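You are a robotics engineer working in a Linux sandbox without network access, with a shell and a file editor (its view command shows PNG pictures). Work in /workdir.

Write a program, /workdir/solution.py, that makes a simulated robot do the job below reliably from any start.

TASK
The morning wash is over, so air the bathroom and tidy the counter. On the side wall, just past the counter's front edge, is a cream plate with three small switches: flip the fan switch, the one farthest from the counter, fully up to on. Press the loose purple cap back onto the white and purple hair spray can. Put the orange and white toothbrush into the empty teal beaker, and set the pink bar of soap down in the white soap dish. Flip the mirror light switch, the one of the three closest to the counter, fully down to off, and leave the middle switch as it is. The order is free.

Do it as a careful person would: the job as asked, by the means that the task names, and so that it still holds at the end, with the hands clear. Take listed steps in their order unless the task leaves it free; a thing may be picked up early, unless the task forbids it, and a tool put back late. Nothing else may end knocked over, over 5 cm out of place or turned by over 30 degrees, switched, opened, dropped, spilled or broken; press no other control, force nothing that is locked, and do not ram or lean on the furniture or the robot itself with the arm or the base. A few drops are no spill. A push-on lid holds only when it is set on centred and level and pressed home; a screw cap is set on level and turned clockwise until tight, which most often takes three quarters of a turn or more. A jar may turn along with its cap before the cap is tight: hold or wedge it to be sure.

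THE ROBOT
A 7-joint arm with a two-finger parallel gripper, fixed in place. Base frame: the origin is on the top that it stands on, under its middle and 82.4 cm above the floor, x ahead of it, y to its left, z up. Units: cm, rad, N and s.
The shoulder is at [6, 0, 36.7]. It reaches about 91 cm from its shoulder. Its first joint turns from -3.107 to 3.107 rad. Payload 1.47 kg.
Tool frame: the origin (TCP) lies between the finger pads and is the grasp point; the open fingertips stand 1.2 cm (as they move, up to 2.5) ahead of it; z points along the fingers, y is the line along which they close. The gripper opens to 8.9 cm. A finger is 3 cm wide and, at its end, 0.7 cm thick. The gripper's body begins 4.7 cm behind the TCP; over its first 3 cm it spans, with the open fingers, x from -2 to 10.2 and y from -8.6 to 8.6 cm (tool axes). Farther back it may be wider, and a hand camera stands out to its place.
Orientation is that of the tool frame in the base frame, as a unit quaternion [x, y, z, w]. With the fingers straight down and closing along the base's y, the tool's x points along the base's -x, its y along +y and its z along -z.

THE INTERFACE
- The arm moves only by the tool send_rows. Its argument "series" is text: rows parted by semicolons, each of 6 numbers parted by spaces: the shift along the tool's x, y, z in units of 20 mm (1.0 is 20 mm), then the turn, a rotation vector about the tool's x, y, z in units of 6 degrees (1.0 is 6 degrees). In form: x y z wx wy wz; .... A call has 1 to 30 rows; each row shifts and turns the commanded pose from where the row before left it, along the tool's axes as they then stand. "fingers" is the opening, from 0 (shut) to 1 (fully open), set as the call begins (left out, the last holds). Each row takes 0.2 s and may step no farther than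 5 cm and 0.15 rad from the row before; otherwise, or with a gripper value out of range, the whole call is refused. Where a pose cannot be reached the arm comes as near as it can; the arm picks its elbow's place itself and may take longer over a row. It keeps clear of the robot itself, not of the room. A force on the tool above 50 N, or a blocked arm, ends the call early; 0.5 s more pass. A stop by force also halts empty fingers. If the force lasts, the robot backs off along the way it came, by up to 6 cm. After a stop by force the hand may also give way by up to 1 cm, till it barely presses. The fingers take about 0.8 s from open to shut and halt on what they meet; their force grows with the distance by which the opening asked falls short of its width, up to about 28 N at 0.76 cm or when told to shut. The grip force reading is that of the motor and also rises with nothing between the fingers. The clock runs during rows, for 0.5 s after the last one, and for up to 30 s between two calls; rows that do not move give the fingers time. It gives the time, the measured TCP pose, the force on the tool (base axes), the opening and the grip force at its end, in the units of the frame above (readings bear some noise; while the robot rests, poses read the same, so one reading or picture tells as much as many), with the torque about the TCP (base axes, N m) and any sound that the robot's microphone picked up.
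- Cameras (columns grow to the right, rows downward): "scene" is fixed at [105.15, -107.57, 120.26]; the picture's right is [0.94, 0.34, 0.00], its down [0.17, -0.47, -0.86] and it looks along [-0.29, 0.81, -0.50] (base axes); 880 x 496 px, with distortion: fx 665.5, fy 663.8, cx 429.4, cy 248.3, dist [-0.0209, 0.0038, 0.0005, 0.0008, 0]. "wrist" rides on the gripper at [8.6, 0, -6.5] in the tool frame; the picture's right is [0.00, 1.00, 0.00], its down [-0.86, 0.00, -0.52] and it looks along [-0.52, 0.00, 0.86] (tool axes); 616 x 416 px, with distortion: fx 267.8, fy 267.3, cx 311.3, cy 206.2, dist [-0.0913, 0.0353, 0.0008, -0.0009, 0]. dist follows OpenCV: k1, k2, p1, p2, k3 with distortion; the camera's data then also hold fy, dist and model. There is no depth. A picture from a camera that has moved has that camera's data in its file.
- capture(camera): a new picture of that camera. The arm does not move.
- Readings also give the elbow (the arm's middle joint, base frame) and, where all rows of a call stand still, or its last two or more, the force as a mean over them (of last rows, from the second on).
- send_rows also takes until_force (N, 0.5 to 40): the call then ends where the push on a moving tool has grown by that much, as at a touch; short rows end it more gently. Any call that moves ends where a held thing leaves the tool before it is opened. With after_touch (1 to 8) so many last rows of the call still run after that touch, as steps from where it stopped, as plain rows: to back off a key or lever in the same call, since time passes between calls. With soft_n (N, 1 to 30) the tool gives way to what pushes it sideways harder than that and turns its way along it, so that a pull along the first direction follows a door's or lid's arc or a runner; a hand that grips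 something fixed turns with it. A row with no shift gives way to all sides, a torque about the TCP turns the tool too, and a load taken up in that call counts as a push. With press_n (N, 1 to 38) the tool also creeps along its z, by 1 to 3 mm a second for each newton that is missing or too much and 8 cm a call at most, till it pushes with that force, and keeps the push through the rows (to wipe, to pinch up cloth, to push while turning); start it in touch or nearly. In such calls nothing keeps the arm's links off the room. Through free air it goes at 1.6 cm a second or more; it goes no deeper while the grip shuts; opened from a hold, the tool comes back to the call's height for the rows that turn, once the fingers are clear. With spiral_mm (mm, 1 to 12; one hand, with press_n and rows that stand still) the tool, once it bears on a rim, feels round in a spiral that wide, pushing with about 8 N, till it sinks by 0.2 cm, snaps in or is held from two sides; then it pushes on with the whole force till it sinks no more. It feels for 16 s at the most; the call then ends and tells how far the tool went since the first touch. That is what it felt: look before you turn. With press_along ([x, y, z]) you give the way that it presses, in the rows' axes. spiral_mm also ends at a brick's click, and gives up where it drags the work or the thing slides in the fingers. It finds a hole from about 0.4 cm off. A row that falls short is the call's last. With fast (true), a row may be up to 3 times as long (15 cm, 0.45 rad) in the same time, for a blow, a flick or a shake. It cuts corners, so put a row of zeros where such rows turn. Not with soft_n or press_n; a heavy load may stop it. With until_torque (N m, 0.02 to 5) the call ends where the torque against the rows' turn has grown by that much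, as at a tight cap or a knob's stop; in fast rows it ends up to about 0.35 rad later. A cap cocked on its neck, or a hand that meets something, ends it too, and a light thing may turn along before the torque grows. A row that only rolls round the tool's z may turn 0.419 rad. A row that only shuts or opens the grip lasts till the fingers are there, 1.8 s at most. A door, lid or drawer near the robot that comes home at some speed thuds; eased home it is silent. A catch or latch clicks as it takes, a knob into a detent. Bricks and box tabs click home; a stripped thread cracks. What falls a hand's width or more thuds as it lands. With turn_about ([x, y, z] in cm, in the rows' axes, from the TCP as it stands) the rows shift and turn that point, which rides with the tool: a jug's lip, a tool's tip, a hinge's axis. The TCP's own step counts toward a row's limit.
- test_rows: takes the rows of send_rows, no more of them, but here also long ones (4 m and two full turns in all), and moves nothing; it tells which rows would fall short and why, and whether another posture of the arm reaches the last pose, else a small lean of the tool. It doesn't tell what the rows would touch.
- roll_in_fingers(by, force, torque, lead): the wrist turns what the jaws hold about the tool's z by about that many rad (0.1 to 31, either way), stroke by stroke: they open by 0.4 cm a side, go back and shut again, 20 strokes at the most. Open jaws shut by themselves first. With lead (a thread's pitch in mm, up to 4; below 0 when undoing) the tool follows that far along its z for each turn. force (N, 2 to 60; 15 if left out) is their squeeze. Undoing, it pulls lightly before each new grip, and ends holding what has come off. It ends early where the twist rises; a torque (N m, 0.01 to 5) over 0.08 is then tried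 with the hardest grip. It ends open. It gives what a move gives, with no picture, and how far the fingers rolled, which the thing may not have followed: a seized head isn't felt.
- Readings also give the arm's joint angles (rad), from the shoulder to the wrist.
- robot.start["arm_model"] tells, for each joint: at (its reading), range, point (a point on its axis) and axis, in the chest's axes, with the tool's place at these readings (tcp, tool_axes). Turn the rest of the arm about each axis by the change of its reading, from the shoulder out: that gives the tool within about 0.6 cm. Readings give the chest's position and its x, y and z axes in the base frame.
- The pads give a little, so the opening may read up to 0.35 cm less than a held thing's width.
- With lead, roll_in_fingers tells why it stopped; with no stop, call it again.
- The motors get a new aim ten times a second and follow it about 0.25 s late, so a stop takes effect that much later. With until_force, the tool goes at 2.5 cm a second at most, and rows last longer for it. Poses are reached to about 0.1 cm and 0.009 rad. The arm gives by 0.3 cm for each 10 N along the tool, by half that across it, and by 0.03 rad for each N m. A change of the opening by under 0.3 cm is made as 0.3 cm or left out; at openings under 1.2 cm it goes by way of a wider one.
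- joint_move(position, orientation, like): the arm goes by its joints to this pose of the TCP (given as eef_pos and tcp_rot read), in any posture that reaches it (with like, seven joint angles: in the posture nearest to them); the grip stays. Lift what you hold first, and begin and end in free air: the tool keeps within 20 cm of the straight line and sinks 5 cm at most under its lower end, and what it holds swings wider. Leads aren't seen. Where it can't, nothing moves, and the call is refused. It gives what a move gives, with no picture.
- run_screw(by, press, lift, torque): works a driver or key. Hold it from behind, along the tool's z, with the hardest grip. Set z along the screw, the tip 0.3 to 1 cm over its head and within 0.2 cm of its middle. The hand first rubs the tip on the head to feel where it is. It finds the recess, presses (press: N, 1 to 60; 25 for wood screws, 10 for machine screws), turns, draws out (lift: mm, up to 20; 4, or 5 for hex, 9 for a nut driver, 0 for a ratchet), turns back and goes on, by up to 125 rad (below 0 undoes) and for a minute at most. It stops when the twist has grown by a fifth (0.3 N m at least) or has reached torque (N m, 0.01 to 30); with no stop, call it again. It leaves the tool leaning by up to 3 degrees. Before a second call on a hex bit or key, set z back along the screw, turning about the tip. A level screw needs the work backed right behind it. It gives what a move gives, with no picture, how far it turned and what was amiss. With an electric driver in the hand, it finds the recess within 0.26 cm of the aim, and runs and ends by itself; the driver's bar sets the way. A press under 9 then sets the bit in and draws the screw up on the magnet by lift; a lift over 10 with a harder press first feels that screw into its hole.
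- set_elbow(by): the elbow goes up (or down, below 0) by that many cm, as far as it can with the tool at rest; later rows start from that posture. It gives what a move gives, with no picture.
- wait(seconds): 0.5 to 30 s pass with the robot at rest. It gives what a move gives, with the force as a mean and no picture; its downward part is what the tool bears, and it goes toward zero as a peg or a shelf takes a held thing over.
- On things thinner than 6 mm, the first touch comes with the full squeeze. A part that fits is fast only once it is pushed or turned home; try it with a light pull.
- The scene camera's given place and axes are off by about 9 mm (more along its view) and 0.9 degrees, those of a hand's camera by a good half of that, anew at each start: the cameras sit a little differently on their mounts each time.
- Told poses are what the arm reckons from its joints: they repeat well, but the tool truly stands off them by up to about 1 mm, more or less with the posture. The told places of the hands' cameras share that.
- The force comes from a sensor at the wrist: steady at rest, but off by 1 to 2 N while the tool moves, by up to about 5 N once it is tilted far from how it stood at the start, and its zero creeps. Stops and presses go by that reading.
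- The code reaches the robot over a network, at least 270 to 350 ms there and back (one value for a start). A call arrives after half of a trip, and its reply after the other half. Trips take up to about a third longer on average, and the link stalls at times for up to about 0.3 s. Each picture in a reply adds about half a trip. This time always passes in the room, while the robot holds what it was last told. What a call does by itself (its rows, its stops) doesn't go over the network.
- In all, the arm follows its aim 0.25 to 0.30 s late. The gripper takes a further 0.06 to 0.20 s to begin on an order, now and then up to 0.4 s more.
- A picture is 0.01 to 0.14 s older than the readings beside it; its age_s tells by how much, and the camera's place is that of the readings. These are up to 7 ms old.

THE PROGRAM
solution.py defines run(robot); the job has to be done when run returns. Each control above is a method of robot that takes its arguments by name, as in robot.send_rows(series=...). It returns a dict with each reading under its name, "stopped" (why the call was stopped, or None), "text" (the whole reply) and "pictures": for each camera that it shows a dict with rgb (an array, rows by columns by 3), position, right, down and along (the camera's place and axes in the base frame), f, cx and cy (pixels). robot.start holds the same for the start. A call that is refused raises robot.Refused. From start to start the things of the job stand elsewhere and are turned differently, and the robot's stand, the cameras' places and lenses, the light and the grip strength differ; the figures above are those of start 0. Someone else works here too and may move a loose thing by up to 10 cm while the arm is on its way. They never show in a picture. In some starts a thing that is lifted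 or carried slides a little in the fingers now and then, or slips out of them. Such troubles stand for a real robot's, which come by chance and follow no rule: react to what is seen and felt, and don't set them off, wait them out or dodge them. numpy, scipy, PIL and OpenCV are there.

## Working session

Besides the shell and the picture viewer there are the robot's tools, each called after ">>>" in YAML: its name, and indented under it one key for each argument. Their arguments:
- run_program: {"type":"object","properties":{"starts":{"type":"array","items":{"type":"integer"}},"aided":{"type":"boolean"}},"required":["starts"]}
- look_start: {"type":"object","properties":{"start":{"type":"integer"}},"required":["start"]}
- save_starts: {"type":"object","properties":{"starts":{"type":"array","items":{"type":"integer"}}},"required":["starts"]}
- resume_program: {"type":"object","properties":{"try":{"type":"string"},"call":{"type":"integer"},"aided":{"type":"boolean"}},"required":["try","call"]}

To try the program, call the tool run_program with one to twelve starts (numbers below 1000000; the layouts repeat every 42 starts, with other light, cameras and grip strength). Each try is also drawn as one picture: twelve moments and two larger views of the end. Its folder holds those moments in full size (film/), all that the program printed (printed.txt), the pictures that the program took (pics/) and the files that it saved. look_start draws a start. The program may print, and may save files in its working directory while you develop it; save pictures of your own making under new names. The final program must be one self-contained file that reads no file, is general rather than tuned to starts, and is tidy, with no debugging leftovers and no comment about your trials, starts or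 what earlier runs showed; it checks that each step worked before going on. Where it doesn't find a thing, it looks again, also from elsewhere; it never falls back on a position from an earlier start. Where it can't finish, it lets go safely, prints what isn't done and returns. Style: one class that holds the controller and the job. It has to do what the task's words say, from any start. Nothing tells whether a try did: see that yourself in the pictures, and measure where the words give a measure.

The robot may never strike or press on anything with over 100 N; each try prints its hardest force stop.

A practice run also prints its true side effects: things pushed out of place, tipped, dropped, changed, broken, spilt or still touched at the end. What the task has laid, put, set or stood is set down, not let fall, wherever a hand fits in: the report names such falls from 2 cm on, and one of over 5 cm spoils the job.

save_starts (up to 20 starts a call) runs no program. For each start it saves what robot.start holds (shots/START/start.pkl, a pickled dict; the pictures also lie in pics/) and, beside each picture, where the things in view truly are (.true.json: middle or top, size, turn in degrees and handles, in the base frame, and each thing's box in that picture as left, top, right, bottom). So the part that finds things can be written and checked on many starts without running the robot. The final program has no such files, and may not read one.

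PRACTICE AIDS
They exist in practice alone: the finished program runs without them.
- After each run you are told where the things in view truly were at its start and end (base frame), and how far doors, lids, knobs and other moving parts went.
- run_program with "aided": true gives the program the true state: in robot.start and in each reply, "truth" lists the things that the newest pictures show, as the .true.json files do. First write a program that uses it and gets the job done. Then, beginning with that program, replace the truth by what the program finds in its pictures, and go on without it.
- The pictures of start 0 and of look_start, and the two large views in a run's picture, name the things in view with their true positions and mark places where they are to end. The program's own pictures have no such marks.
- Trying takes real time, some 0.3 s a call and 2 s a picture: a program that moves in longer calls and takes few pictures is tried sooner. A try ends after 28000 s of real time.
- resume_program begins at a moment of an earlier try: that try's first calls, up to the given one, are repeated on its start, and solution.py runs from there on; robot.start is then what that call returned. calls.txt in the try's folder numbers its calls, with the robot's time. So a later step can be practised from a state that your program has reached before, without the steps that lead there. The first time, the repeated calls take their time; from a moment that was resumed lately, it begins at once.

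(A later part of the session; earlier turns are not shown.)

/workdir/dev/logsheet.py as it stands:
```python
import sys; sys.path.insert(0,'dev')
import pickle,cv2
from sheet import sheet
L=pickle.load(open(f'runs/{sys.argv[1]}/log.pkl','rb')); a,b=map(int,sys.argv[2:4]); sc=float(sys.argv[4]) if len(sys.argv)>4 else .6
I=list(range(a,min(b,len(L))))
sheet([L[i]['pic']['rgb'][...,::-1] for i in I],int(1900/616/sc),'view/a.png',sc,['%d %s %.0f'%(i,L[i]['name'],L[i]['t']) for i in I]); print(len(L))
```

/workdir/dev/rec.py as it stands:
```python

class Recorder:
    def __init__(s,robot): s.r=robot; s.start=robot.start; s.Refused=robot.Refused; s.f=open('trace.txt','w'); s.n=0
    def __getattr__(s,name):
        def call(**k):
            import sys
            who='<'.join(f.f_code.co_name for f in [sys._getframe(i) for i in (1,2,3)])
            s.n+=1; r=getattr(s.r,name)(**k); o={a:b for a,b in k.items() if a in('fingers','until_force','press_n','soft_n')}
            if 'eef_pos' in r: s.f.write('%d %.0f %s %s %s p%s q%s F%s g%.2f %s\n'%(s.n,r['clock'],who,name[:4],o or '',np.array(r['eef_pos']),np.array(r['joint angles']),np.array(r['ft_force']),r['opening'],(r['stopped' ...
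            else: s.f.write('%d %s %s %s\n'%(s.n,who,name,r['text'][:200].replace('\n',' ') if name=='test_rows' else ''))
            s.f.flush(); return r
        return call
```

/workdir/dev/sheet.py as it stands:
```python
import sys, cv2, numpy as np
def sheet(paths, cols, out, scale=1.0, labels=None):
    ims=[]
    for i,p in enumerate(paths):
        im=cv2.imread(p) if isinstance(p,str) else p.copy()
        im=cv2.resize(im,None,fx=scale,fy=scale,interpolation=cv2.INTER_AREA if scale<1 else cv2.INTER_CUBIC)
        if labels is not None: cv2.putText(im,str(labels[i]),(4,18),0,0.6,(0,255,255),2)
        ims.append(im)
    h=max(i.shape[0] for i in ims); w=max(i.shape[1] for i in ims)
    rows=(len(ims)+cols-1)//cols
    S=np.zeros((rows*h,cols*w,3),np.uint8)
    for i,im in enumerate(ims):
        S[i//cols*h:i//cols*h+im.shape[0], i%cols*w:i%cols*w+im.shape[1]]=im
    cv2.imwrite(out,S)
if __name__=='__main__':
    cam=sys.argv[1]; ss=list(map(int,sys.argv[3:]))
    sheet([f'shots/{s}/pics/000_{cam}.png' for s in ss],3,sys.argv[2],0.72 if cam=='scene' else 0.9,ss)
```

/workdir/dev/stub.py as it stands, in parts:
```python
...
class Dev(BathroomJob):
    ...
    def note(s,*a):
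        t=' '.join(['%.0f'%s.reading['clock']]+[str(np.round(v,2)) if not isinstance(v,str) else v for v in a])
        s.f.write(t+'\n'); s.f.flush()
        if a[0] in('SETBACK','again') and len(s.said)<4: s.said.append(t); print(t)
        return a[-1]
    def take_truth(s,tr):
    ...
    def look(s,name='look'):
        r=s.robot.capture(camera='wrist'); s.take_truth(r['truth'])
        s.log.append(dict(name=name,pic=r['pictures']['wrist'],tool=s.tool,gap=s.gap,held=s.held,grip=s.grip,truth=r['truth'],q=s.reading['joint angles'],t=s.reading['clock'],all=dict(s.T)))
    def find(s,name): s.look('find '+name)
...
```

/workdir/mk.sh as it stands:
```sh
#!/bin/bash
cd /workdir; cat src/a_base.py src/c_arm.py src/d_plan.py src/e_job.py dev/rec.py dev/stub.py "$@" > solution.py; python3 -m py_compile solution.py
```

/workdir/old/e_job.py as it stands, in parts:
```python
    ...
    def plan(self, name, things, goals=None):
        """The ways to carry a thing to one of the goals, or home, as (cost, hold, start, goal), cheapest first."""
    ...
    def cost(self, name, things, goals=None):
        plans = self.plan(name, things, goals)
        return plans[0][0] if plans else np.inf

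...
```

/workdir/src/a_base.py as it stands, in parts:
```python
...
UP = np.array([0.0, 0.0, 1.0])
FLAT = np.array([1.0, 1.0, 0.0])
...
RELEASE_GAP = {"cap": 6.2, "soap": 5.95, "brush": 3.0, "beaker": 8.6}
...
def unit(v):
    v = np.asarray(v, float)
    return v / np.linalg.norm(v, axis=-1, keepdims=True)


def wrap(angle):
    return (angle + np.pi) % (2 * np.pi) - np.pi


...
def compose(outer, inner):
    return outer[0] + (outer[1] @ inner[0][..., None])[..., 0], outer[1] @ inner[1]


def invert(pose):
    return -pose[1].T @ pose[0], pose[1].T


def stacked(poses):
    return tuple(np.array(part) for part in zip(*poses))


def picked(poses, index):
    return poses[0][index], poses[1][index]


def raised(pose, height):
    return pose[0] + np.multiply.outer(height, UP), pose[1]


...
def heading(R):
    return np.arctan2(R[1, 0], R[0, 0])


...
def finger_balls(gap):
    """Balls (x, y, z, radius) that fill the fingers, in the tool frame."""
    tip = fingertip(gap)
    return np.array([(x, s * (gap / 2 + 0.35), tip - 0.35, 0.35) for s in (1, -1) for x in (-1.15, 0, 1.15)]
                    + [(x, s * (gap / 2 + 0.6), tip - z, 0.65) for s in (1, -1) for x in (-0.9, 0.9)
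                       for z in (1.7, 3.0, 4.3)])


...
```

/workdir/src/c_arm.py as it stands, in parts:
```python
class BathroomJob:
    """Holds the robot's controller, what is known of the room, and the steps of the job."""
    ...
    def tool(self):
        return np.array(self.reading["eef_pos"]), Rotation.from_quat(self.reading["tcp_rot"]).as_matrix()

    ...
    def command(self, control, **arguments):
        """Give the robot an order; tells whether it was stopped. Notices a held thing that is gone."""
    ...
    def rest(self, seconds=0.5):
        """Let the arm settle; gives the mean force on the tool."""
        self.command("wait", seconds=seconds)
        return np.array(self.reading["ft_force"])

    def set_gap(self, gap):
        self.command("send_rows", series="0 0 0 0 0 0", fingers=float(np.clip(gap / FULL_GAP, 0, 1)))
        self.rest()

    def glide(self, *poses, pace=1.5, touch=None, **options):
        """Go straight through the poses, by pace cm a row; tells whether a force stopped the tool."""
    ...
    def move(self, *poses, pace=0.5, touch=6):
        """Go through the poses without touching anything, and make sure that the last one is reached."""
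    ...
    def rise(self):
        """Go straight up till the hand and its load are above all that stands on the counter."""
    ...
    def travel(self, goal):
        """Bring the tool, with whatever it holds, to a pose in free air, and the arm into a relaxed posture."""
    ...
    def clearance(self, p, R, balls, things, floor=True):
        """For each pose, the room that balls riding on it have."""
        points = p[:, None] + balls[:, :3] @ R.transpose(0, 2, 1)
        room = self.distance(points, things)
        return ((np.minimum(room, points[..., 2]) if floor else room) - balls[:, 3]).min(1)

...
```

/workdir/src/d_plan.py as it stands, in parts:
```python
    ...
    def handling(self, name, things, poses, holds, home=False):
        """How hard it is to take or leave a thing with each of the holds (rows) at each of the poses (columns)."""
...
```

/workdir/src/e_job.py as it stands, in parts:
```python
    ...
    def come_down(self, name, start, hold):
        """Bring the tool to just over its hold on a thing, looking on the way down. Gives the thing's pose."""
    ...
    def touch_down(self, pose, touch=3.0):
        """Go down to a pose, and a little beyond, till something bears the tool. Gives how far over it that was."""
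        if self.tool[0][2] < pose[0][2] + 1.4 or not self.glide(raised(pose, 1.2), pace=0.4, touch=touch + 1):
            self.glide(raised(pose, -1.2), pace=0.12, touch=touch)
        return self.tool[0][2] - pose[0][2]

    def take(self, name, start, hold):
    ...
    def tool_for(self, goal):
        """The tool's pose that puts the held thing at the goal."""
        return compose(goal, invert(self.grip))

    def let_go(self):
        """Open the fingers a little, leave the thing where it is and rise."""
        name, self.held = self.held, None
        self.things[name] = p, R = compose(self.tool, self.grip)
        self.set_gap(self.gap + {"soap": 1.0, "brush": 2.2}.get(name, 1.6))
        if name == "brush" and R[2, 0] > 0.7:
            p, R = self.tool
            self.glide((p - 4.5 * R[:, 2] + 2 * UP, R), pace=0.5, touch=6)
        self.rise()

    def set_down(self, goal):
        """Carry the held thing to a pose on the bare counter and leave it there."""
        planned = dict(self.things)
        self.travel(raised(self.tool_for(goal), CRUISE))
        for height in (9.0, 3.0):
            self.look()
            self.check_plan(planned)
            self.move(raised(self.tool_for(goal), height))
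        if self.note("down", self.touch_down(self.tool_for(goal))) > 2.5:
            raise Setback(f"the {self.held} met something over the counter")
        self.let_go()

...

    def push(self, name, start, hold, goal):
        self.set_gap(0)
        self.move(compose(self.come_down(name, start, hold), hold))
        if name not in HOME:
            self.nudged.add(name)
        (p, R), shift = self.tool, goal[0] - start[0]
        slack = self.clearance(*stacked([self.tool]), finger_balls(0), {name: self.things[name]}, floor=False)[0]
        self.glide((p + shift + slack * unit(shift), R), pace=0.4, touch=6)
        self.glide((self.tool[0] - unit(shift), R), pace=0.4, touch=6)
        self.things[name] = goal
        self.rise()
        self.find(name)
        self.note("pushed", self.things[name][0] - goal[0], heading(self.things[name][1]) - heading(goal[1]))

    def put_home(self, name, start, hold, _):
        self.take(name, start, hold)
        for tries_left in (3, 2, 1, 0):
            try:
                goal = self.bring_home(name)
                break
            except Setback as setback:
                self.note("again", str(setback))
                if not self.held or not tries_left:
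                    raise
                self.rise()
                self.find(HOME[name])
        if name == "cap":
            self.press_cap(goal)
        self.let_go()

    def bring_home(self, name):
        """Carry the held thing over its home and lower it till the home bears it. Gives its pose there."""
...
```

View /workdir/view/a.png

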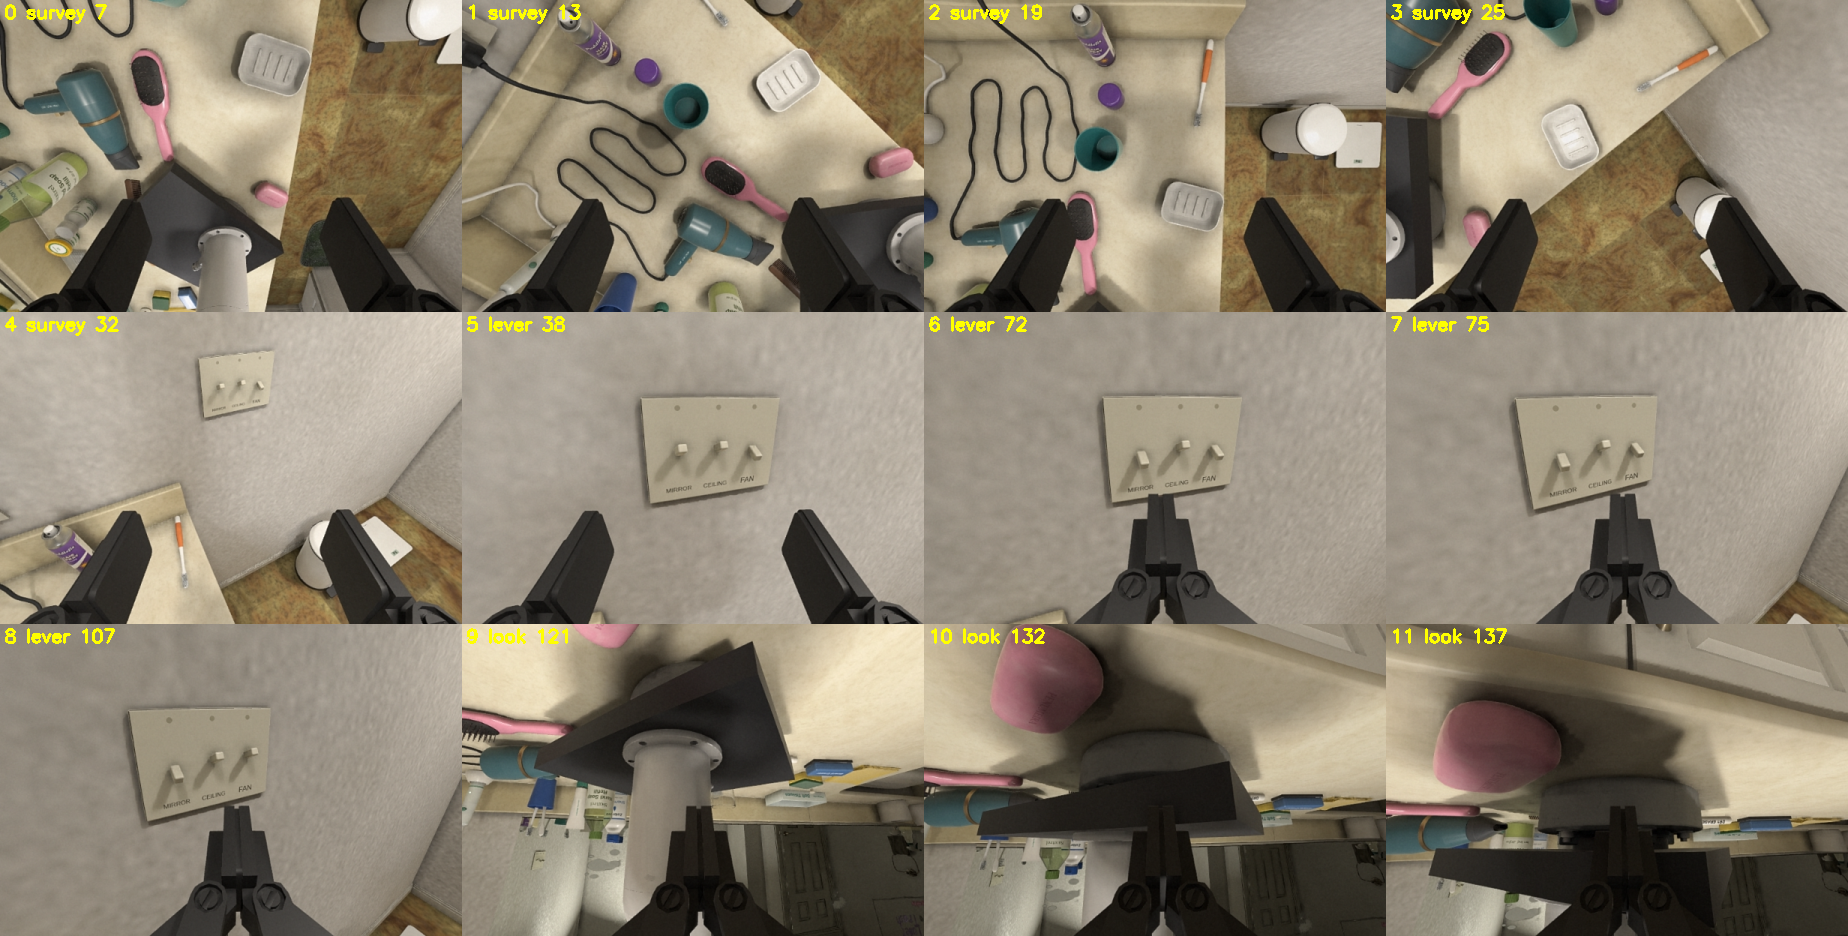

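```bash
cd /workdir && python3 dev/logsheet.py 024_start10 16 40 0.5
```

```text
40
```

View /workdir/view/a.png

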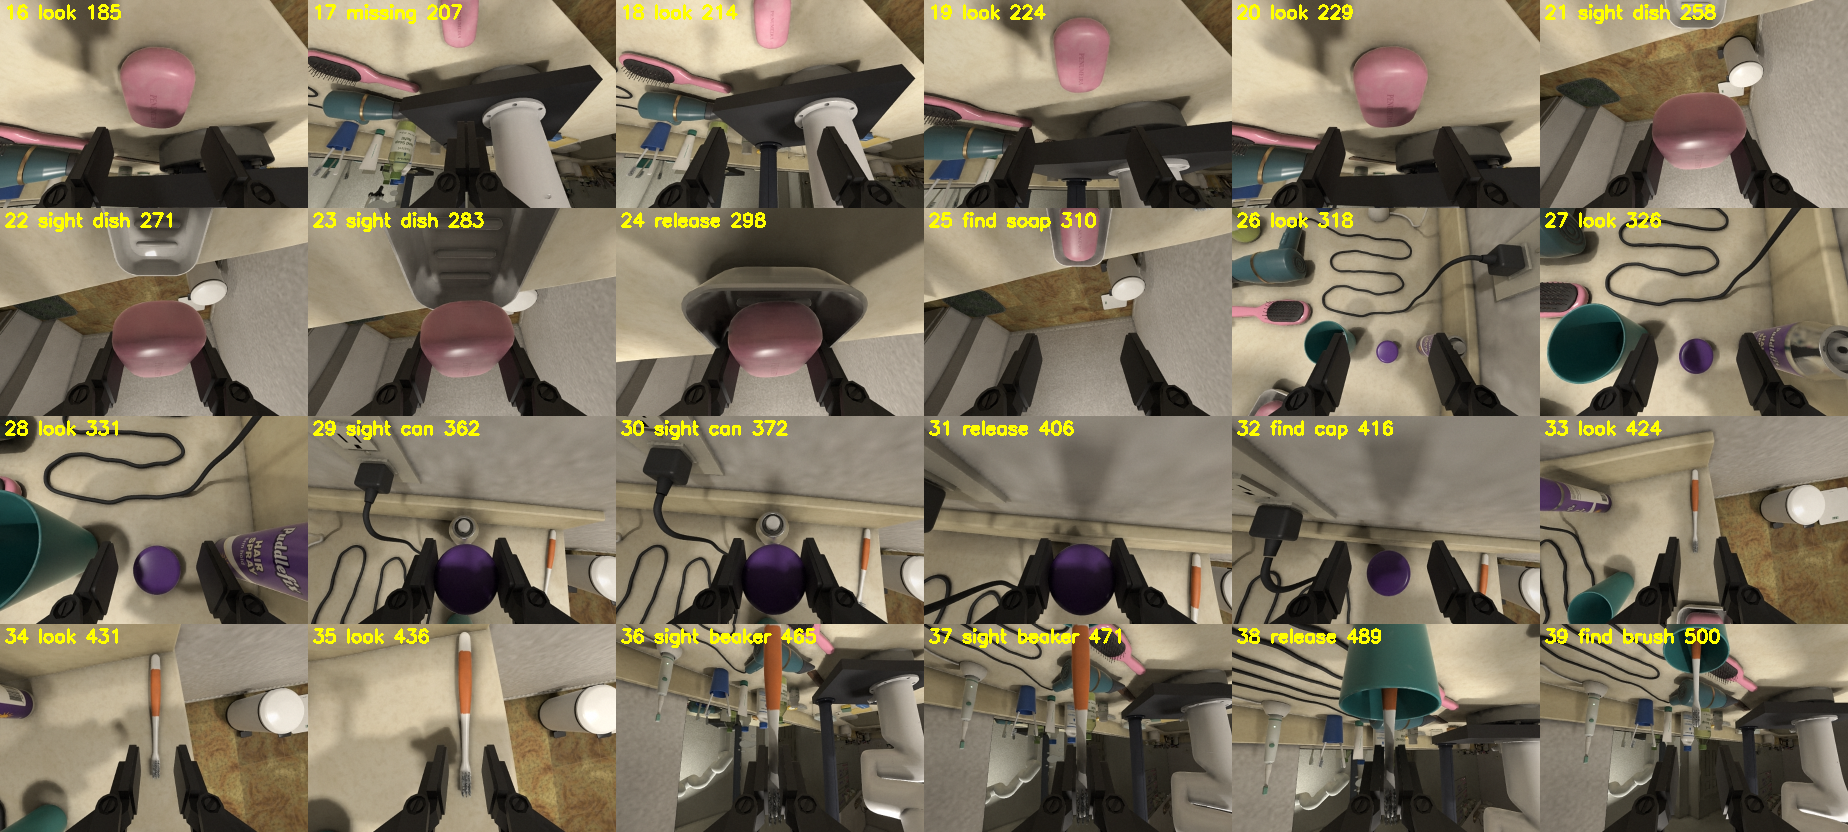

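```bash
cd /workdir && python3 - <<'E'
import re
s=open('src/e_job.py').read()
old=s[s.index('    def let_go(self):'):s.index('    def set_down(self, goal):')]
new='''    def let_go(self):
        """Open the fingers a little, leave the thing where it is and rise."""
        name, self.held = self.held, None
        self.things[name] = compose(self.tool, self.grip)
        self.set_gap(RELEASE_GAP[name])
        p, R = self.tool
        if name == "brush" and self.things[name][1][2, 0] > 0.7:
            self.glide((p - 4.5 * R[:, 2] + 2 * UP, R), pace=0.5, touch=6)
        elif name == "soap":
            # The dish leaves the fingers little room: what clings to them is felt by its weight and put back.
            for gap in (6.3, 5.8, 6.8):
                self.glide(raised((p, R), 1.6), pace=0.3)
                if self.note("cling", self.empty_force - self.rest(1.5)[2]) < 0.45:
                    break
                self.touch_down((p, R))
                self.set_gap(gap)
        self.rise()

'''
s=s.replace(old,new)
old=s[s.index('    def push(self, name'):s.index('    def put_home(')]
new='''    def push(self, name, start, hold, goal):
        self.set_gap(0)
        pose, shift = compose(self.come_down(name, start, hold), hold), goal[0] - start[0]
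        if name == "dish":
            self.touch_down(pose)
            self.nudged.add(name)
            p, R = self.tool
            self.glide((p + shift, R), pace=0.4, press_n=6, press_along=(-R[2]).tolist())
        else:
            self.move(pose)
            p, R = self.tool
            slack = self.clearance(*stacked([self.tool]), finger_balls(0), {name: self.things[name]}, floor=False)[0]
            self.glide((p + shift + slack * unit(shift), R), pace=0.4, touch=6)
            self.glide((self.tool[0] - unit(shift), R), pace=0.4, touch=6)
        self.things[name] = goal
        self.rise()
        self.find(name)
        self.note("pushed", self.things[name][0] - goal[0], heading(self.things[name][1]) - heading(goal[1]))

'''
s=s.replace(old,new)
open('src/e_job.py','w').write(s)
E
cat > dev/x2.py <<'E'

class Dev2(Dev):
    off=np.zeros(3)
    def homes(s,name,things):
        p,R=BathroomJob.homes(s,name,things); return p+s.off,R
    def survey(s):
        s.take_truth(s.robot.start['truth']); f=s.T['fan switch']; Y=unit(f['axis']); X=np.cross(Y,UP); o=(np.array(f['pivot'])+4.6*Y)*FLAT
        s.room=(o,np.column_stack([X,Y,UP])); s.switch_height=32.6; s.things['cap']=(o-14.6*X+40*Y,np.eye(3))
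    def sight(s,name): s.look('sight')
    def run(s):
        s.survey(); do,name,start,hold,_=s.plan('cap'); s.take(name,start,hold); print('tilt',np.degrees(np.arccos(-s.tool[1][2,2])))
        ang=(s.things['can'][0][0]*7)%6.28
        for d in (1.0,.75,.55,.4,.25,0):
            s.off=d*(s.tool[1][:,1]*np.sin(ang)+unit(s.tool[1][:,0]*FLAT)*np.cos(ang)); c0=s.things['can'][0]
            try:
                g=s.bring_home('cap'); z0=s.tool[0][2]
                s.glide(raised(s.tool,-3),pace=.15,touch=16); F=s.rest()
                s.glide(raised(s.tool,1.2),pace=.2); w=s.unloaded-s.rest(1.5)[2]; s.touch_down(raised(s.tool,-.6),2.5); s.look()
                print('d',d,'ang %.1f'%ang,'dz %.2f'%(z0-s.tool_for(g)[0][2]),'F',F,'w %.2f'%w,'can moved',s.things['can'][0]-c0,s.T['hair spray can']['tilt'])
                if w>.55: break
            except Setback as e:
                s.look(); print('d',d,e,'dz %.2f'%(s.tool[0][2]-s.tool_for(picked(s.homes('cap',s.things),0))[0][2]),'can moved',s.things['can'][0]-c0,s.T['hair spray can']['tilt'])
            s.rise()
        s.let_go(); s.look()
def run(robot):
    j=Dev2(Recorder(robot))
    try: j.run()
    finally: pickle.dump(j.log,open('log.pkl','wb'))
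E
./mk.sh dev/x2.py
```

```text
(no output)
```

>>> run_program:
  starts: [0,6,10,22]
  aided: true

```text
start 0: the program ran to its end; ended at 183 s after 119 calls; force stops 0; side effects: none; picture: runs/026_start0/film.png
truly, at the start (base frame, cm): fan switch middle [92.0, 40.2, 32.0], turned to -26.0 degrees (shut -26.0, open 26.0); hair spray can middle [55.7, 42.7, 7.7], turned -50.0 degrees; toothbrush middle [41.1, 31.0, 0.8], turned 63.0 degrees; tooth beaker middle [65.1, 61.3, 5.0], turned -33.0 degrees; bar of soap middle [20.3, 23.1, 1.5], turned 139.0 degrees; soap dish middle [32.5, 38.2, 1.2], turned 45.0 degrees; mirror light switch middle [85.5, 46.7, 33.2], turned to 26.0 degrees (shut -26.0, open 26.0)
truly, at the end (base frame, cm): fan switch middle [92.0, 40.2, 32.0], turned to -26.0 degrees (shut -26.0, open 26.0); hair spray can middle [55.9, 42.8, 7.7], turned -49.0 degrees; toothbrush middle [41.1, 31.0, 0.8], turned 63.0 degrees; tooth beaker middle [65.1, 61.3, 5.0], turned -33.0 degrees; bar of soap middle [20.3, 23.1, 1.5], turned 139.0 degrees; soap dish middle [32.5, 38.2, 1.2], turned 45.0 degrees; mirror light switch middle [85.5, 46.7, 33.2], turned to 26.0 degrees (shut -26.0, open 26.0); lid middle [55.9, 42.8, 14.4], turned 29.0 degrees; ceiling light switch middle [88.7, 43.4, 33.2], turned to 26.0 degrees (shut -26.0, open 26.0); hair dryer plug middle [50.9, 79.2, 19.6], turned -45.0 degrees; hairbrush middle [24.0, 44.6, 2.0], turned 49.0 degrees; top right drawer middle [44.6, 55.8, -15.2], slid to 0.0 (shut 0.0, open 42.0); hair dryer cord middle [31.5, 71.8, 1.8]
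truly, parts that move: fan switch turns from -26 (shut) to 26 (open) degrees: -26 at the start, -26 to -26 on the way, -26 at the end; mirror light switch turns from -26 (shut) to 26 (open) degrees: 26 at the start, 26 to 26 on the way, 26 at the end; ceiling light switch turns from -26 (shut) to 26 (open) degrees: 26 at the start, 26 to 26 on the way, 26 at the end; top right drawer slides from 0 (shut) to 420 (open) mm: 0 at the start, 0 to 0 on the way, 0 at the end; middle right drawer slides from 0 (shut) to 420 (open) mm: 0 at the start, 0 to 0 on the way, 0 at the end
tilt 20.071911861330914
d 1.0 the cap did not come to rest in its place dz 1.59 can moved [0. 0. 0.] 0
d 0.75 the cap did not come to rest in its place dz 1.60 can moved [0. 0. 0.] 0
d 0.55 the cap did not come to rest in its place dz 1.58 can moved [0. 0. 0.] 0
d 0.4 the cap did not come to rest in its place dz 1.60 can moved [0. 0. 0.] 0
d 0.25 ang 0.5 dz 0.24 F [ 0.1 -0.1  0.4] w 1.60 can moved [0.4 0.2 0. ] 2

start 6: the program ran to its end; ended at 204 s after 139 calls; force stops 0; side effects: none; picture: runs/026_start6/film.png
truly, at the start (base frame, cm): fan switch middle [81.3, 29.6, 32.0], turned to -26.0 degrees (shut -26.0, open 26.0); hair spray can middle [42.4, 60.5, 7.7], turned 134.0 degrees; toothbrush middle [29.2, 24.5, 0.8], turned -139.0 degrees; tooth beaker middle [41.4, 36.6, 5.0], turned -156.0 degrees; bar of soap middle [45.5, 26.3, 1.5], turned 40.0 degrees; soap dish middle [21.9, 27.6, 1.2], turned 45.0 degrees; mirror light switch middle [74.8, 36.1, 33.2], turned to 26.0 degrees (shut -26.0, open 26.0)
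truly, at the end (base frame, cm): fan switch middle [81.3, 29.6, 32.0], turned to -26.0 degrees (shut -26.0, open 26.0); hair spray can middle [42.5, 60.6, 7.7], turned 134.0 degrees; toothbrush middle [29.2, 24.5, 0.8], turned -139.0 degrees; tooth beaker middle [41.4, 36.6, 5.0], turned -156.0 degrees; bar of soap middle [45.5, 26.3, 1.5], turned 40.0 degrees; soap dish middle [21.9, 27.6, 1.2], turned 45.0 degrees; mirror light switch middle [74.8, 36.1, 33.2], turned to 26.0 degrees (shut -26.0, open 26.0); lid middle [42.5, 60.6, 14.4], turned 111.0 degrees; hair dryer plug middle [40.3, 68.6, 19.6], turned -45.0 degrees; hair dryer cord middle [20.9, 61.2, 1.8]; toothbrush charger cord middle [19.4, 79.9, 7.4]; toothbrush head middle [7.3, 76.2, 20.4], turned 45.0 degrees; electric toothbrush middle [7.1, 76.4, 9.5], turned 45.0 degrees; top right drawer middle [34.0, 45.2, -15.2], slid to 0.0 (shut 0.0, open 42.0); hairbrush middle [13.4, 34.0, 2.0], turned 49.0 degrees; toothbrush charger middle [7.1, 76.4, 1.7], turned 45.0 degrees
truly, parts that move: fan switch turns from -26 (shut) to 26 (open) degrees: -26 at the start, -26 to -26 on the way, -26 at the end; mirror light switch turns from -26 (shut) to 26 (open) degrees: 26 at the start, 26 to 26 on the way, 26 at the end; top right drawer slides from 0 (shut) to 420 (open) mm: 0 at the start, 0 to 0 on the way, 0 at the end; hair dryer switch slides from 0 (shut) to 30 (open) mm: -0 at the start, -0 to -0 on the way, -0 at the end; middle right drawer slides from 0 (shut) to 420 (open) mm: 0 at the start, 0 to 0 on the way, 0 at the end
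tilt 19.960994863554305
d 1.0 the cap did not come to rest in its place dz 1.44 can moved [0. 0. 0.] 0
d 0.75 the cap did not come to rest in its place dz 1.65 can moved [0. 0. 0.] 0
d 0.55 the cap did not come to rest in its place dz 1.45 can moved [0. 0. 0.] 0
d 0.4 the cap did not come to rest in its place dz 1.41 can moved [0. 0. 0.] 0
d 0.25 the cap did not come to rest in its place dz 1.36 can moved [0. 0. 0.] 0
d 0 ang 1.6 dz 0.41 F [-0.3  0.   0.8] w 1.50 can moved [0.1 0.1 0. ] 0

start 10: the program ran to its end; ended at 165 s after 103 calls; force stops 0; side effects: none; picture: runs/026_start10/film.png
truly, at the start (base frame, cm): fan switch middle [84.9, 26.0, 32.0], turned to -26.0 degrees (shut -26.0, open 26.0); hair spray can middle [49.0, 55.8, 7.7], turned -49.0 degrees; toothbrush middle [59.7, 37.0, 0.8], turned -145.0 degrees; tooth beaker middle [35.9, 41.4, 5.0], turned 77.0 degrees; bar of soap middle [19.7, -2.9, 1.5], turned 104.0 degrees; soap dish middle [39.5, 20.4, 1.2], turned -60.0 degrees; mirror light switch middle [78.4, 32.5, 33.2], turned to 26.0 degrees (shut -26.0, open 26.0)
truly, at the end (base frame, cm): fan switch middle [84.9, 26.0, 32.0], turned to -26.0 degrees (shut -26.0, open 26.0); hair spray can middle [49.0, 55.9, 7.7], turned -49.0 degrees; toothbrush middle [59.7, 37.0, 0.8], turned -145.0 degrees; tooth beaker middle [35.9, 41.4, 5.0], turned 77.0 degrees; bar of soap middle [19.7, -2.9, 1.5], turned 104.0 degrees; soap dish middle [39.5, 20.4, 1.2], turned -60.0 degrees; mirror light switch middle [78.4, 32.5, 33.2], turned to 26.0 degrees (shut -26.0, open 26.0); lid middle [49.0, 55.9, 14.4], turned -49.0 degrees; hair dryer plug middle [43.8, 65.0, 19.6], turned -45.0 degrees; toothbrush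 charger plug middle [29.7, 79.2, 19.6], turned -45.0 degrees; hair dryer cord middle [24.4, 57.7, 1.8]; toothbrush charger cord middle [22.9, 76.4, 7.4]; top right drawer middle [37.5, 41.6, -15.2], slid to 0.0 (shut 0.0, open 42.0); hairbrush middle [16.9, 30.5, 2.0], turned 49.0 degrees; ceiling light switch middle [81.6, 29.3, 33.2], turned to 26.0 degrees (shut -26.0, open 26.0); electric toothbrush middle [10.6, 72.8, 9.5], turned 45.0 degrees
truly, parts that move: fan switch turns from -26 (shut) to 26 (open) degrees: -26 at the start, -26 to -26 on the way, -26 at the end; mirror light switch turns from -26 (shut) to 26 (open) degrees: 26 at the start, 26 to 26 on the way, 26 at the end; ceiling light switch turns from -26 (shut) to 26 (open) degrees: 26 at the start, 26 to 26 on the way, 26 at the end; top right drawer slides from 0 (shut) to 420 (open) mm: 0 at the start, 0 to 0 on the way, 0 at the end; middle right drawer slides from 0 (shut) to 420 (open) mm: 0 at the start, 0 to 0 on the way, 0 at the end
tilt 44.62153002580645
d 1.0 the cap did not come to rest in its place dz 1.60 can moved [0. 0. 0.] 0
d 0.75 the cap did not come to rest in its place dz 1.55 can moved [0. 0. 0.] 0
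d 0.55 the cap did not come to rest in its place dz 1.57 can moved [0. 0. 0.] 0
d 0.4 ang 3.9 dz 0.13 F [-0.2 -0.5 -0.1] w 1.20 can moved [0.  0.1 0. ] 0

start 22: the program ran to its end; ended at 188 s after 122 calls; force stops 0; side effects: none; picture: runs/026_start22/film.png
truly, at the start (base frame, cm): fan switch middle [92.0, 40.2, 32.0], turned to -26.0 degrees (shut -26.0, open 26.0); hair spray can middle [61.1, 55.6, 7.7], turned 72.0 degrees; toothbrush middle [52.0, 33.3, 0.8], turned 30.0 degrees; tooth beaker middle [45.1, 47.6, 5.0], turned 109.0 degrees; bar of soap middle [36.2, 38.2, 1.5], turned -52.0 degrees; soap dish middle [13.6, 25.2, 1.2], turned -36.0 degrees; mirror light switch middle [85.5, 46.7, 33.2], turned to 26.0 degrees (shut -26.0, open 26.0)
truly, at the end (base frame, cm): fan switch middle [92.0, 40.2, 32.0], turned to -26.0 degrees (shut -26.0, open 26.0); hair spray can middle [61.3, 55.6, 7.7], turned 73.0 degrees; toothbrush middle [52.0, 33.3, 0.8], turned 30.0 degrees; tooth beaker middle [45.1, 47.6, 5.0], turned 109.0 degrees; bar of soap middle [36.2, 38.2, 1.5], turned -52.0 degrees; soap dish middle [13.6, 25.2, 1.2], turned -36.0 degrees; mirror light switch middle [85.5, 46.7, 33.2], turned to 26.0 degrees (shut -26.0, open 26.0); lid middle [61.3, 55.6, 14.4], turned 27.0 degrees; hair dryer plug middle [50.9, 79.2, 19.6], turned -45.0 degrees; ceiling light switch middle [88.7, 43.4, 33.2], turned to 26.0 degrees (shut -26.0, open 26.0); hair dryer cord middle [31.5, 71.8, 1.8]; top right drawer middle [44.6, 55.8, -15.2], slid to 0.0 (shut 0.0, open 42.0); hairbrush middle [24.0, 44.6, 2.0], turned 49.0 degrees
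truly, parts that move: fan switch turns from -26 (shut) to 26 (open) degrees: -26 at the start, -26 to -26 on the way, -26 at the end; mirror light switch turns from -26 (shut) to 26 (open) degrees: 26 at the start, 26 to 26 on the way, 26 at the end; top right drawer slides from 0 (shut) to 420 (open) mm: 0 at the start, 0 to 0 on the way, 0 at the end; toothbrush button slides from 0 (shut) to 2 (open) mm: -0 at the start, -0 to -0 on the way, -0 at the end; middle right drawer slides from 0 (shut) to 420 (open) mm: 0 at the start, 0 to 0 on the way, 0 at the end; ceiling light switch turns from -26 (shut) to 26 (open) degrees: 26 at the start, 26 to 26 on the way, 26 at the end
tilt 20.190077962173433
d 1.0 the cap did not come to rest in its place dz 1.54 can moved [0. 0. 0.] 0
d 0.75 the cap did not come to rest in its place dz 1.57 can moved [0. 0. 0.] 0
d 0.55 the cap did not come to rest in its place dz 1.56 can moved [0. 0. 0.] 0
d 0.4 the cap did not come to rest in its place dz 1.53 can moved [0. 0. 0.] 0
d 0.25 ang 0.7 dz 0.10 F [-0.1  0.1  0.2] w 1.50 can moved [0.4 0.3 0. ] 2
```

```bash
cd /workdir
python3 - <<'E'
s=open('/workdir/dev/x2.py').read()
a=s.index("        ang=(s.things"); b=s.index("        s.let_go()")
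s=s[:a]+'''        cost=s.handling('cap',s.things,s.homes('cap',s.things),stacked([invert(s.grip)]),True)[0]
        at=lambda h: raised(s.tool_for(picked(s.homes('cap',s.things),cost.argmin())),h)
        s.travel(at(7)); s.look(); 
        for d,ang in ((1.6,1),(1.0,3),(.7,5),(.55,0.),(.55,2),(.55,4)):
            s.off=d*np.array([np.cos(ang),np.sin(ang),0]); s.move(at(s.tool[0][2]-at(0)[0][2]),at(3.6))
            F0=s.rest(1.5); T0=np.array(s.reading['wrist_torque']); dz=s.touch_down(at(0),2.5)
            F=s.rest(1.5)-F0; T=(np.array(s.reading['wrist_torque'])-T0)*100; rim=compose(s.tool,s.grip)[0]-s.tool[0]
            T=T-np.cross(rim,F); r=np.array([-T[1],T[0]])/F[2]
            print('d',d,'dz %.2f'%dz,'F',F,'r',r,'ang err %.0f'%np.degrees(wrap(np.arctan2(-r[1],-r[0])-ang)))
            s.move(raised(s.tool,2),touch=None)
        s.off=0*s.off; s.move(at(s.tool[0][2]-at(0)[0][2]),at(3.6)); print(s.touch_down(at(0),2.5))
'''+s[b:]
open('/workdir/dev/x3.py','w').write(s)
E
./mk.sh dev/x3.py
```

```text
(no output)
```

>>> run_program:
  starts: [6,10]
  aided: true

```text
start 6: the program crashed; ended at 36 s after 21 calls; force stops 0; side effects: none; picture: runs/027_start6/film.png
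truly, at the start (base frame, cm): fan switch middle [81.3, 29.6, 32.0], turned to -26.0 degrees (shut -26.0, open 26.0); hair spray can middle [42.4, 60.5, 7.7], turned 134.0 degrees; toothbrush middle [29.2, 24.5, 0.8], turned -139.0 degrees; tooth beaker middle [41.4, 36.6, 5.0], turned -156.0 degrees; bar of soap middle [45.5, 26.3, 1.5], turned 40.0 degrees; soap dish middle [21.9, 27.6, 1.2], turned 45.0 degrees; mirror light switch middle [74.8, 36.1, 33.2], turned to 26.0 degrees (shut -26.0, open 26.0)
truly, at the end (base frame, cm): fan switch middle [81.3, 29.6, 32.0], turned to -26.0 degrees (shut -26.0, open 26.0); hair spray can middle [42.4, 60.5, 7.7], turned 134.0 degrees; toothbrush middle [29.2, 24.5, 0.8], turned -139.0 degrees; tooth beaker middle [41.4, 36.6, 5.0], turned -156.0 degrees; bar of soap middle [45.5, 26.3, 1.5], turned 40.0 degrees; soap dish middle [21.9, 27.6, 1.2], turned 45.0 degrees; mirror light switch middle [74.8, 36.1, 33.2], turned to 26.0 degrees (shut -26.0, open 26.0); lid middle [40.7, 51.1, 2.1], turned 42.0 degrees; hair dryer plug middle [40.3, 68.6, 19.6], turned -45.0 degrees; hair dryer cord middle [20.9, 61.2, 1.8]; top right drawer middle [34.0, 45.2, -15.2], slid to 0.0 (shut 0.0, open 42.0); hairbrush middle [13.4, 34.0, 2.0], turned 49.0 degrees; toothbrush charger cord middle [19.4, 79.9, 7.4]; hair dryer middle [0.7, 45.4, 2.6], turned -9.0 degrees; electric toothbrush middle [7.1, 76.4, 9.5], turned 45.0 degrees; hair dryer switch middle [-0.6, 48.4, 2.3], slid to -0.0 (shut 0.0, open 3.0)
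truly, parts that move: fan switch turns from -26 (shut) to 26 (open) degrees: -26 at the start, -26 to -26 on the way, -26 at the end; mirror light switch turns from -26 (shut) to 26 (open) degrees: 26 at the start, 26 to 26 on the way, 26 at the end; top right drawer slides from 0 (shut) to 420 (open) mm: 0 at the start, 0 to 0 on the way, 0 at the end; hair dryer switch slides from 0 (shut) to 30 (open) mm: -0 at the start, -0 to -0 on the way, -0 at the end; middle right drawer slides from 0 (shut) to 420 (open) mm: 0 at the start, 0 to 0 on the way, 0 at the end
tilt 20.040353485043187
Traceback (most recent call last):
  File "solution.py", line 941, in run
    try: j.run()
         ~~~~~^^
  File "solution.py", line 929, in run
    s.travel(at(7)); s.look();
    ~~~~~~~~^^^^^^^
  File "solution.py", line 330, in travel
    self.rise()
    ~~~~~~~~~^^
  File "solution.py", line 323, in rise
    self.glide(raised((p, R), lift))
    ~~~~~~~~~~^^^^^^^^^^^^^^^^^^^^^^
  File "solution.py", line 283, in glide
    stopped = any(self.command("send_rows", series="; ".join(rows[i:i + 30]), **options)
  File "solution.py", line 283, in <genexpr>
    stopped = any(self.command("send_rows", series="; ".join(rows[i:i + 30]), **options)
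                  ~~~~~~~~~~~~^^^^^^^^^^^^^^^^^^^^^^^^^^^^^^^^^^^^^^^^^^^^^^^^^^^^^^^^^^
  File "solution.py", line 259, in command
    raise Setback(f"the {name} slipped out of the fingers")
<run_path>.Setback: the cap slipped out of the fingers

start 10: the program ran to its end; ended at 162 s after 90 calls; force stops 0; side effects: none; picture: runs/027_start10/film.png
truly, at the start (base frame, cm): fan switch middle [84.9, 26.0, 32.0], turned to -26.0 degrees (shut -26.0, open 26.0); hair spray can middle [49.0, 55.8, 7.7], turned -49.0 degrees; toothbrush middle [59.7, 37.0, 0.8], turned -145.0 degrees; tooth beaker middle [35.9, 41.4, 5.0], turned 77.0 degrees; bar of soap middle [19.7, -2.9, 1.5], turned 104.0 degrees; soap dish middle [39.5, 20.4, 1.2], turned -60.0 degrees; mirror light switch middle [78.4, 32.5, 33.2], turned to 26.0 degrees (shut -26.0, open 26.0)
truly, at the end (base frame, cm): fan switch middle [84.9, 26.0, 32.0], turned to -26.0 degrees (shut -26.0, open 26.0); hair spray can middle [49.0, 55.8, 7.7], turned -49.0 degrees; toothbrush middle [59.7, 37.0, 0.8], turned -145.0 degrees; tooth beaker middle [35.9, 41.4, 5.0], turned 77.0 degrees; bar of soap middle [19.7, -2.9, 1.5], turned 104.0 degrees; soap dish middle [39.5, 20.4, 1.2], turned -60.0 degrees; mirror light switch middle [78.4, 32.5, 33.2], turned to 26.0 degrees (shut -26.0, open 26.0); lid middle [49.0, 55.8, 14.5], turned -48.0 degrees; hair dryer plug middle [43.8, 65.0, 19.6], turned -45.0 degrees; toothbrush charger plug middle [29.7, 79.2, 19.6], turned -45.0 degrees; hair dryer cord middle [24.4, 57.7, 1.8]; toothbrush charger cord middle [22.9, 76.4, 7.4]; top right drawer middle [37.5, 41.6, -15.2], slid to 0.0 (shut 0.0, open 42.0); hairbrush middle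 [16.9, 30.5, 2.0], turned 49.0 degrees; ceiling light switch middle [81.6, 29.3, 33.2], turned to 26.0 degrees (shut -26.0, open 26.0); electric toothbrush middle [10.6, 72.8, 9.5], turned 45.0 degrees
truly, parts that move: fan switch turns from -26 (shut) to 26 (open) degrees: -26 at the start, -26 to -26 on the way, -26 at the end; mirror light switch turns from -26 (shut) to 26 (open) degrees: 26 at the start, 26 to 26 on the way, 26 at the end; ceiling light switch turns from -26 (shut) to 26 (open) degrees: 26 at the start, 26 to 26 on the way, 26 at the end; top right drawer slides from 0 (shut) to 420 (open) mm: 0 at the start, 0 to 0 on the way, 0 at the end; middle right drawer slides from 0 (shut) to 420 (open) mm: 0 at the start, 0 to 0 on the way, 0 at the end
tilt 44.773586566884426
d 1.6 dz 3.07 F [-0.1  0.1  0.5] r [-1.22 -4.83] ang err 19
d 1.0 dz 1.56 F [-0.3  0.1  0.2] r [21.   -7.04] ang err -10
solution.py:934: RuntimeWarning: divide by zero encountered in divide
  T=T-np.cross(rim,F); r=np.array([-T[1],T[0]])/F[2]
d 0.7 dz 1.56 F [ 0.1 -0.1  0. ] r [-inf  inf] ang err 29
d 0.55 dz 1.56 F [0.1 0.2 0.1] r [-24.05 -18.07] ang err 37
d 0.55 dz 1.60 F [0.6 0.  0.2] r [-37.09  -0.03] ang err -115
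d 0.55 dz 1.57 F [-0.2 -0.1  0.3] r [12.64  7.96] ang err -17
0.08011545196509928
```

```bash
cd /workdir && python3 - <<'E'
s=open('/workdir/dev/x3.py').read()
s=s.replace("            F=s.rest(1.5)-F0;","            s.command('send_rows',series='; '.join(['0 0 0 0 0 0']*8),press_n=5,press_along=(-s.tool[1][2]).tolist())\n            F=s.rest(1.0)-F0;")
open('/workdir/dev/x3.py','w').write(s)
E
./mk.sh dev/x3.py
```

```text
(no output)
```

>>> run_program:
  starts: [22,10]
  aided: true

```text
start 22: the program ran to its end; ended at 182 s after 107 calls; force stops 0; side effects: none; picture: runs/028_start22/film.png
truly, at the start (base frame, cm): fan switch middle [92.0, 40.2, 32.0], turned to -26.0 degrees (shut -26.0, open 26.0); hair spray can middle [61.1, 55.6, 7.7], turned 72.0 degrees; toothbrush middle [52.0, 33.3, 0.8], turned 30.0 degrees; tooth beaker middle [45.1, 47.6, 5.0], turned 109.0 degrees; bar of soap middle [36.2, 38.2, 1.5], turned -52.0 degrees; soap dish middle [13.6, 25.2, 1.2], turned -36.0 degrees; mirror light switch middle [85.5, 46.7, 33.2], turned to 26.0 degrees (shut -26.0, open 26.0)
truly, at the end (base frame, cm): fan switch middle [92.0, 40.2, 32.0], turned to -26.0 degrees (shut -26.0, open 26.0); hair spray can middle [61.1, 55.6, 7.7], turned 72.0 degrees; toothbrush middle [52.0, 33.3, 0.8], turned 30.0 degrees; tooth beaker middle [45.1, 47.6, 5.0], turned 109.0 degrees; bar of soap middle [36.2, 38.2, 1.5], turned -52.0 degrees; soap dish middle [13.6, 25.2, 1.2], turned -36.0 degrees; mirror light switch middle [85.5, 46.7, 33.2], turned to 26.0 degrees (shut -26.0, open 26.0); lid middle [61.2, 55.6, 14.5], turned 26.0 degrees; hair dryer plug middle [50.9, 79.2, 19.6], turned -45.0 degrees; ceiling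 light switch middle [88.7, 43.4, 33.2], turned to 26.0 degrees (shut -26.0, open 26.0); hair dryer cord middle [31.5, 71.8, 1.8]; top right drawer middle [44.6, 55.8, -15.2], slid to 0.0 (shut 0.0, open 42.0); hairbrush middle [24.0, 44.6, 2.0], turned 49.0 degrees
truly, parts that move: fan switch turns from -26 (shut) to 26 (open) degrees: -26 at the start, -26 to -26 on the way, -26 at the end; mirror light switch turns from -26 (shut) to 26 (open) degrees: 26 at the start, 26 to 26 on the way, 26 at the end; top right drawer slides from 0 (shut) to 420 (open) mm: 0 at the start, 0 to 0 on the way, 0 at the end; toothbrush button slides from 0 (shut) to 2 (open) mm: -0 at the start, -0 to -0 on the way, -0 at the end; middle right drawer slides from 0 (shut) to 420 (open) mm: 0 at the start, 0 to 0 on the way, 0 at the end; ceiling light switch turns from -26 (shut) to 26 (open) degrees: 26 at the start, 26 to 26 on the way, 26 at the end
tilt 19.97420923557596
d 1.6 dz 3.09 F [0.2 0.2 4.5] r [-1.3  -1.95] ang err -1
d 1.0 dz 1.59 F [-0.4 -0.4  4.9] r [ 2.33 -0.3 ] ang err 1
d 0.7 dz 1.60 F [-0.3 -0.4  5.2] r [-0.34  1.79] ang err -6
d 0.55 dz 1.57 F [-0.5 -0.6  5.2] r [-2.3   1.98] ang err -41
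d 0.55 dz 1.57 F [-0.8 -0.6  5.1] r [ 1.19 -1.7 ] ang err 10
d 0.55 dz 1.59 F [-0.5 -0.3  4.8] r [1.21 2.71] ang err 17
0.07000175898268068

start 10: the program ran to its end; ended at 188 s after 108 calls; force stops 0; side effects: none; picture: runs/028_start10/film.png
truly, at the start (base frame, cm): fan switch middle [84.9, 26.0, 32.0], turned to -26.0 degrees (shut -26.0, open 26.0); hair spray can middle [49.0, 55.8, 7.7], turned -49.0 degrees; toothbrush middle [59.7, 37.0, 0.8], turned -145.0 degrees; tooth beaker middle [35.9, 41.4, 5.0], turned 77.0 degrees; bar of soap middle [19.7, -2.9, 1.5], turned 104.0 degrees; soap dish middle [39.5, 20.4, 1.2], turned -60.0 degrees; mirror light switch middle [78.4, 32.5, 33.2], turned to 26.0 degrees (shut -26.0, open 26.0)
truly, at the end (base frame, cm): fan switch middle [84.9, 26.0, 32.0], turned to -26.0 degrees (shut -26.0, open 26.0); hair spray can middle [49.0, 55.8, 7.7], turned -49.0 degrees; toothbrush middle [59.7, 37.0, 0.8], turned -145.0 degrees; tooth beaker middle [35.9, 41.4, 5.0], turned 77.0 degrees; bar of soap middle [19.7, -2.9, 1.5], turned 104.0 degrees; soap dish middle [39.5, 20.4, 1.2], turned -60.0 degrees; mirror light switch middle [78.4, 32.5, 33.2], turned to 26.0 degrees (shut -26.0, open 26.0); lid middle [49.0, 55.8, 14.5], turned -47.0 degrees; hair dryer plug middle [43.8, 65.0, 19.6], turned -45.0 degrees; toothbrush charger plug middle [29.7, 79.2, 19.6], turned -45.0 degrees; hair dryer cord middle [24.4, 57.7, 1.8]; toothbrush charger cord middle [22.9, 76.4, 7.4]; top right drawer middle [37.5, 41.6, -15.2], slid to 0.0 (shut 0.0, open 42.0); hairbrush middle [16.9, 30.5, 2.0], turned 49.0 degrees; ceiling light switch middle [81.6, 29.3, 33.2], turned to 26.0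 degrees (shut -26.0, open 26.0); electric toothbrush middle [10.6, 72.8, 9.5], turned 45.0 degrees
truly, parts that move: fan switch turns from -26 (shut) to 26 (open) degrees: -26 at the start, -26 to -26 on the way, -26 at the end; mirror light switch turns from -26 (shut) to 26 (open) degrees: 26 at the start, 26 to 26 on the way, 26 at the end; ceiling light switch turns from -26 (shut) to 26 (open) degrees: 26 at the start, 26 to 26 on the way, 26 at the end; top right drawer slides from 0 (shut) to 420 (open) mm: 0 at the start, 0 to 0 on the way, 0 at the end; middle right drawer slides from 0 (shut) to 420 (open) mm: 0 at the start, 0 to 0 on the way, 0 at the end
tilt 44.89927620064962
d 1.6 dz 3.10 F [ 0.2 -0.1  4. ] r [-1.72 -2.18] ang err -6
d 1.0 dz 1.64 F [-0.2 -0.3  4.7] r [1.18 1.46] ang err 59
d 0.7 dz 1.63 F [-0.3 -0.1  4.7] r [1.07 1.29] ang err -56
d 0.55 dz 1.55 F [-0.7  0.   4. ] r [-1.06  1.46] ang err -54
d 0.55 dz 1.56 F [-0.2 -0.2  4.4] r [ 1.05 -2.6 ] ang err -3
d 0.55 dz 1.62 F [ 0.  -0.5  4.8] r [0.77 1.83] ang err 18
0.09999295257285823
```

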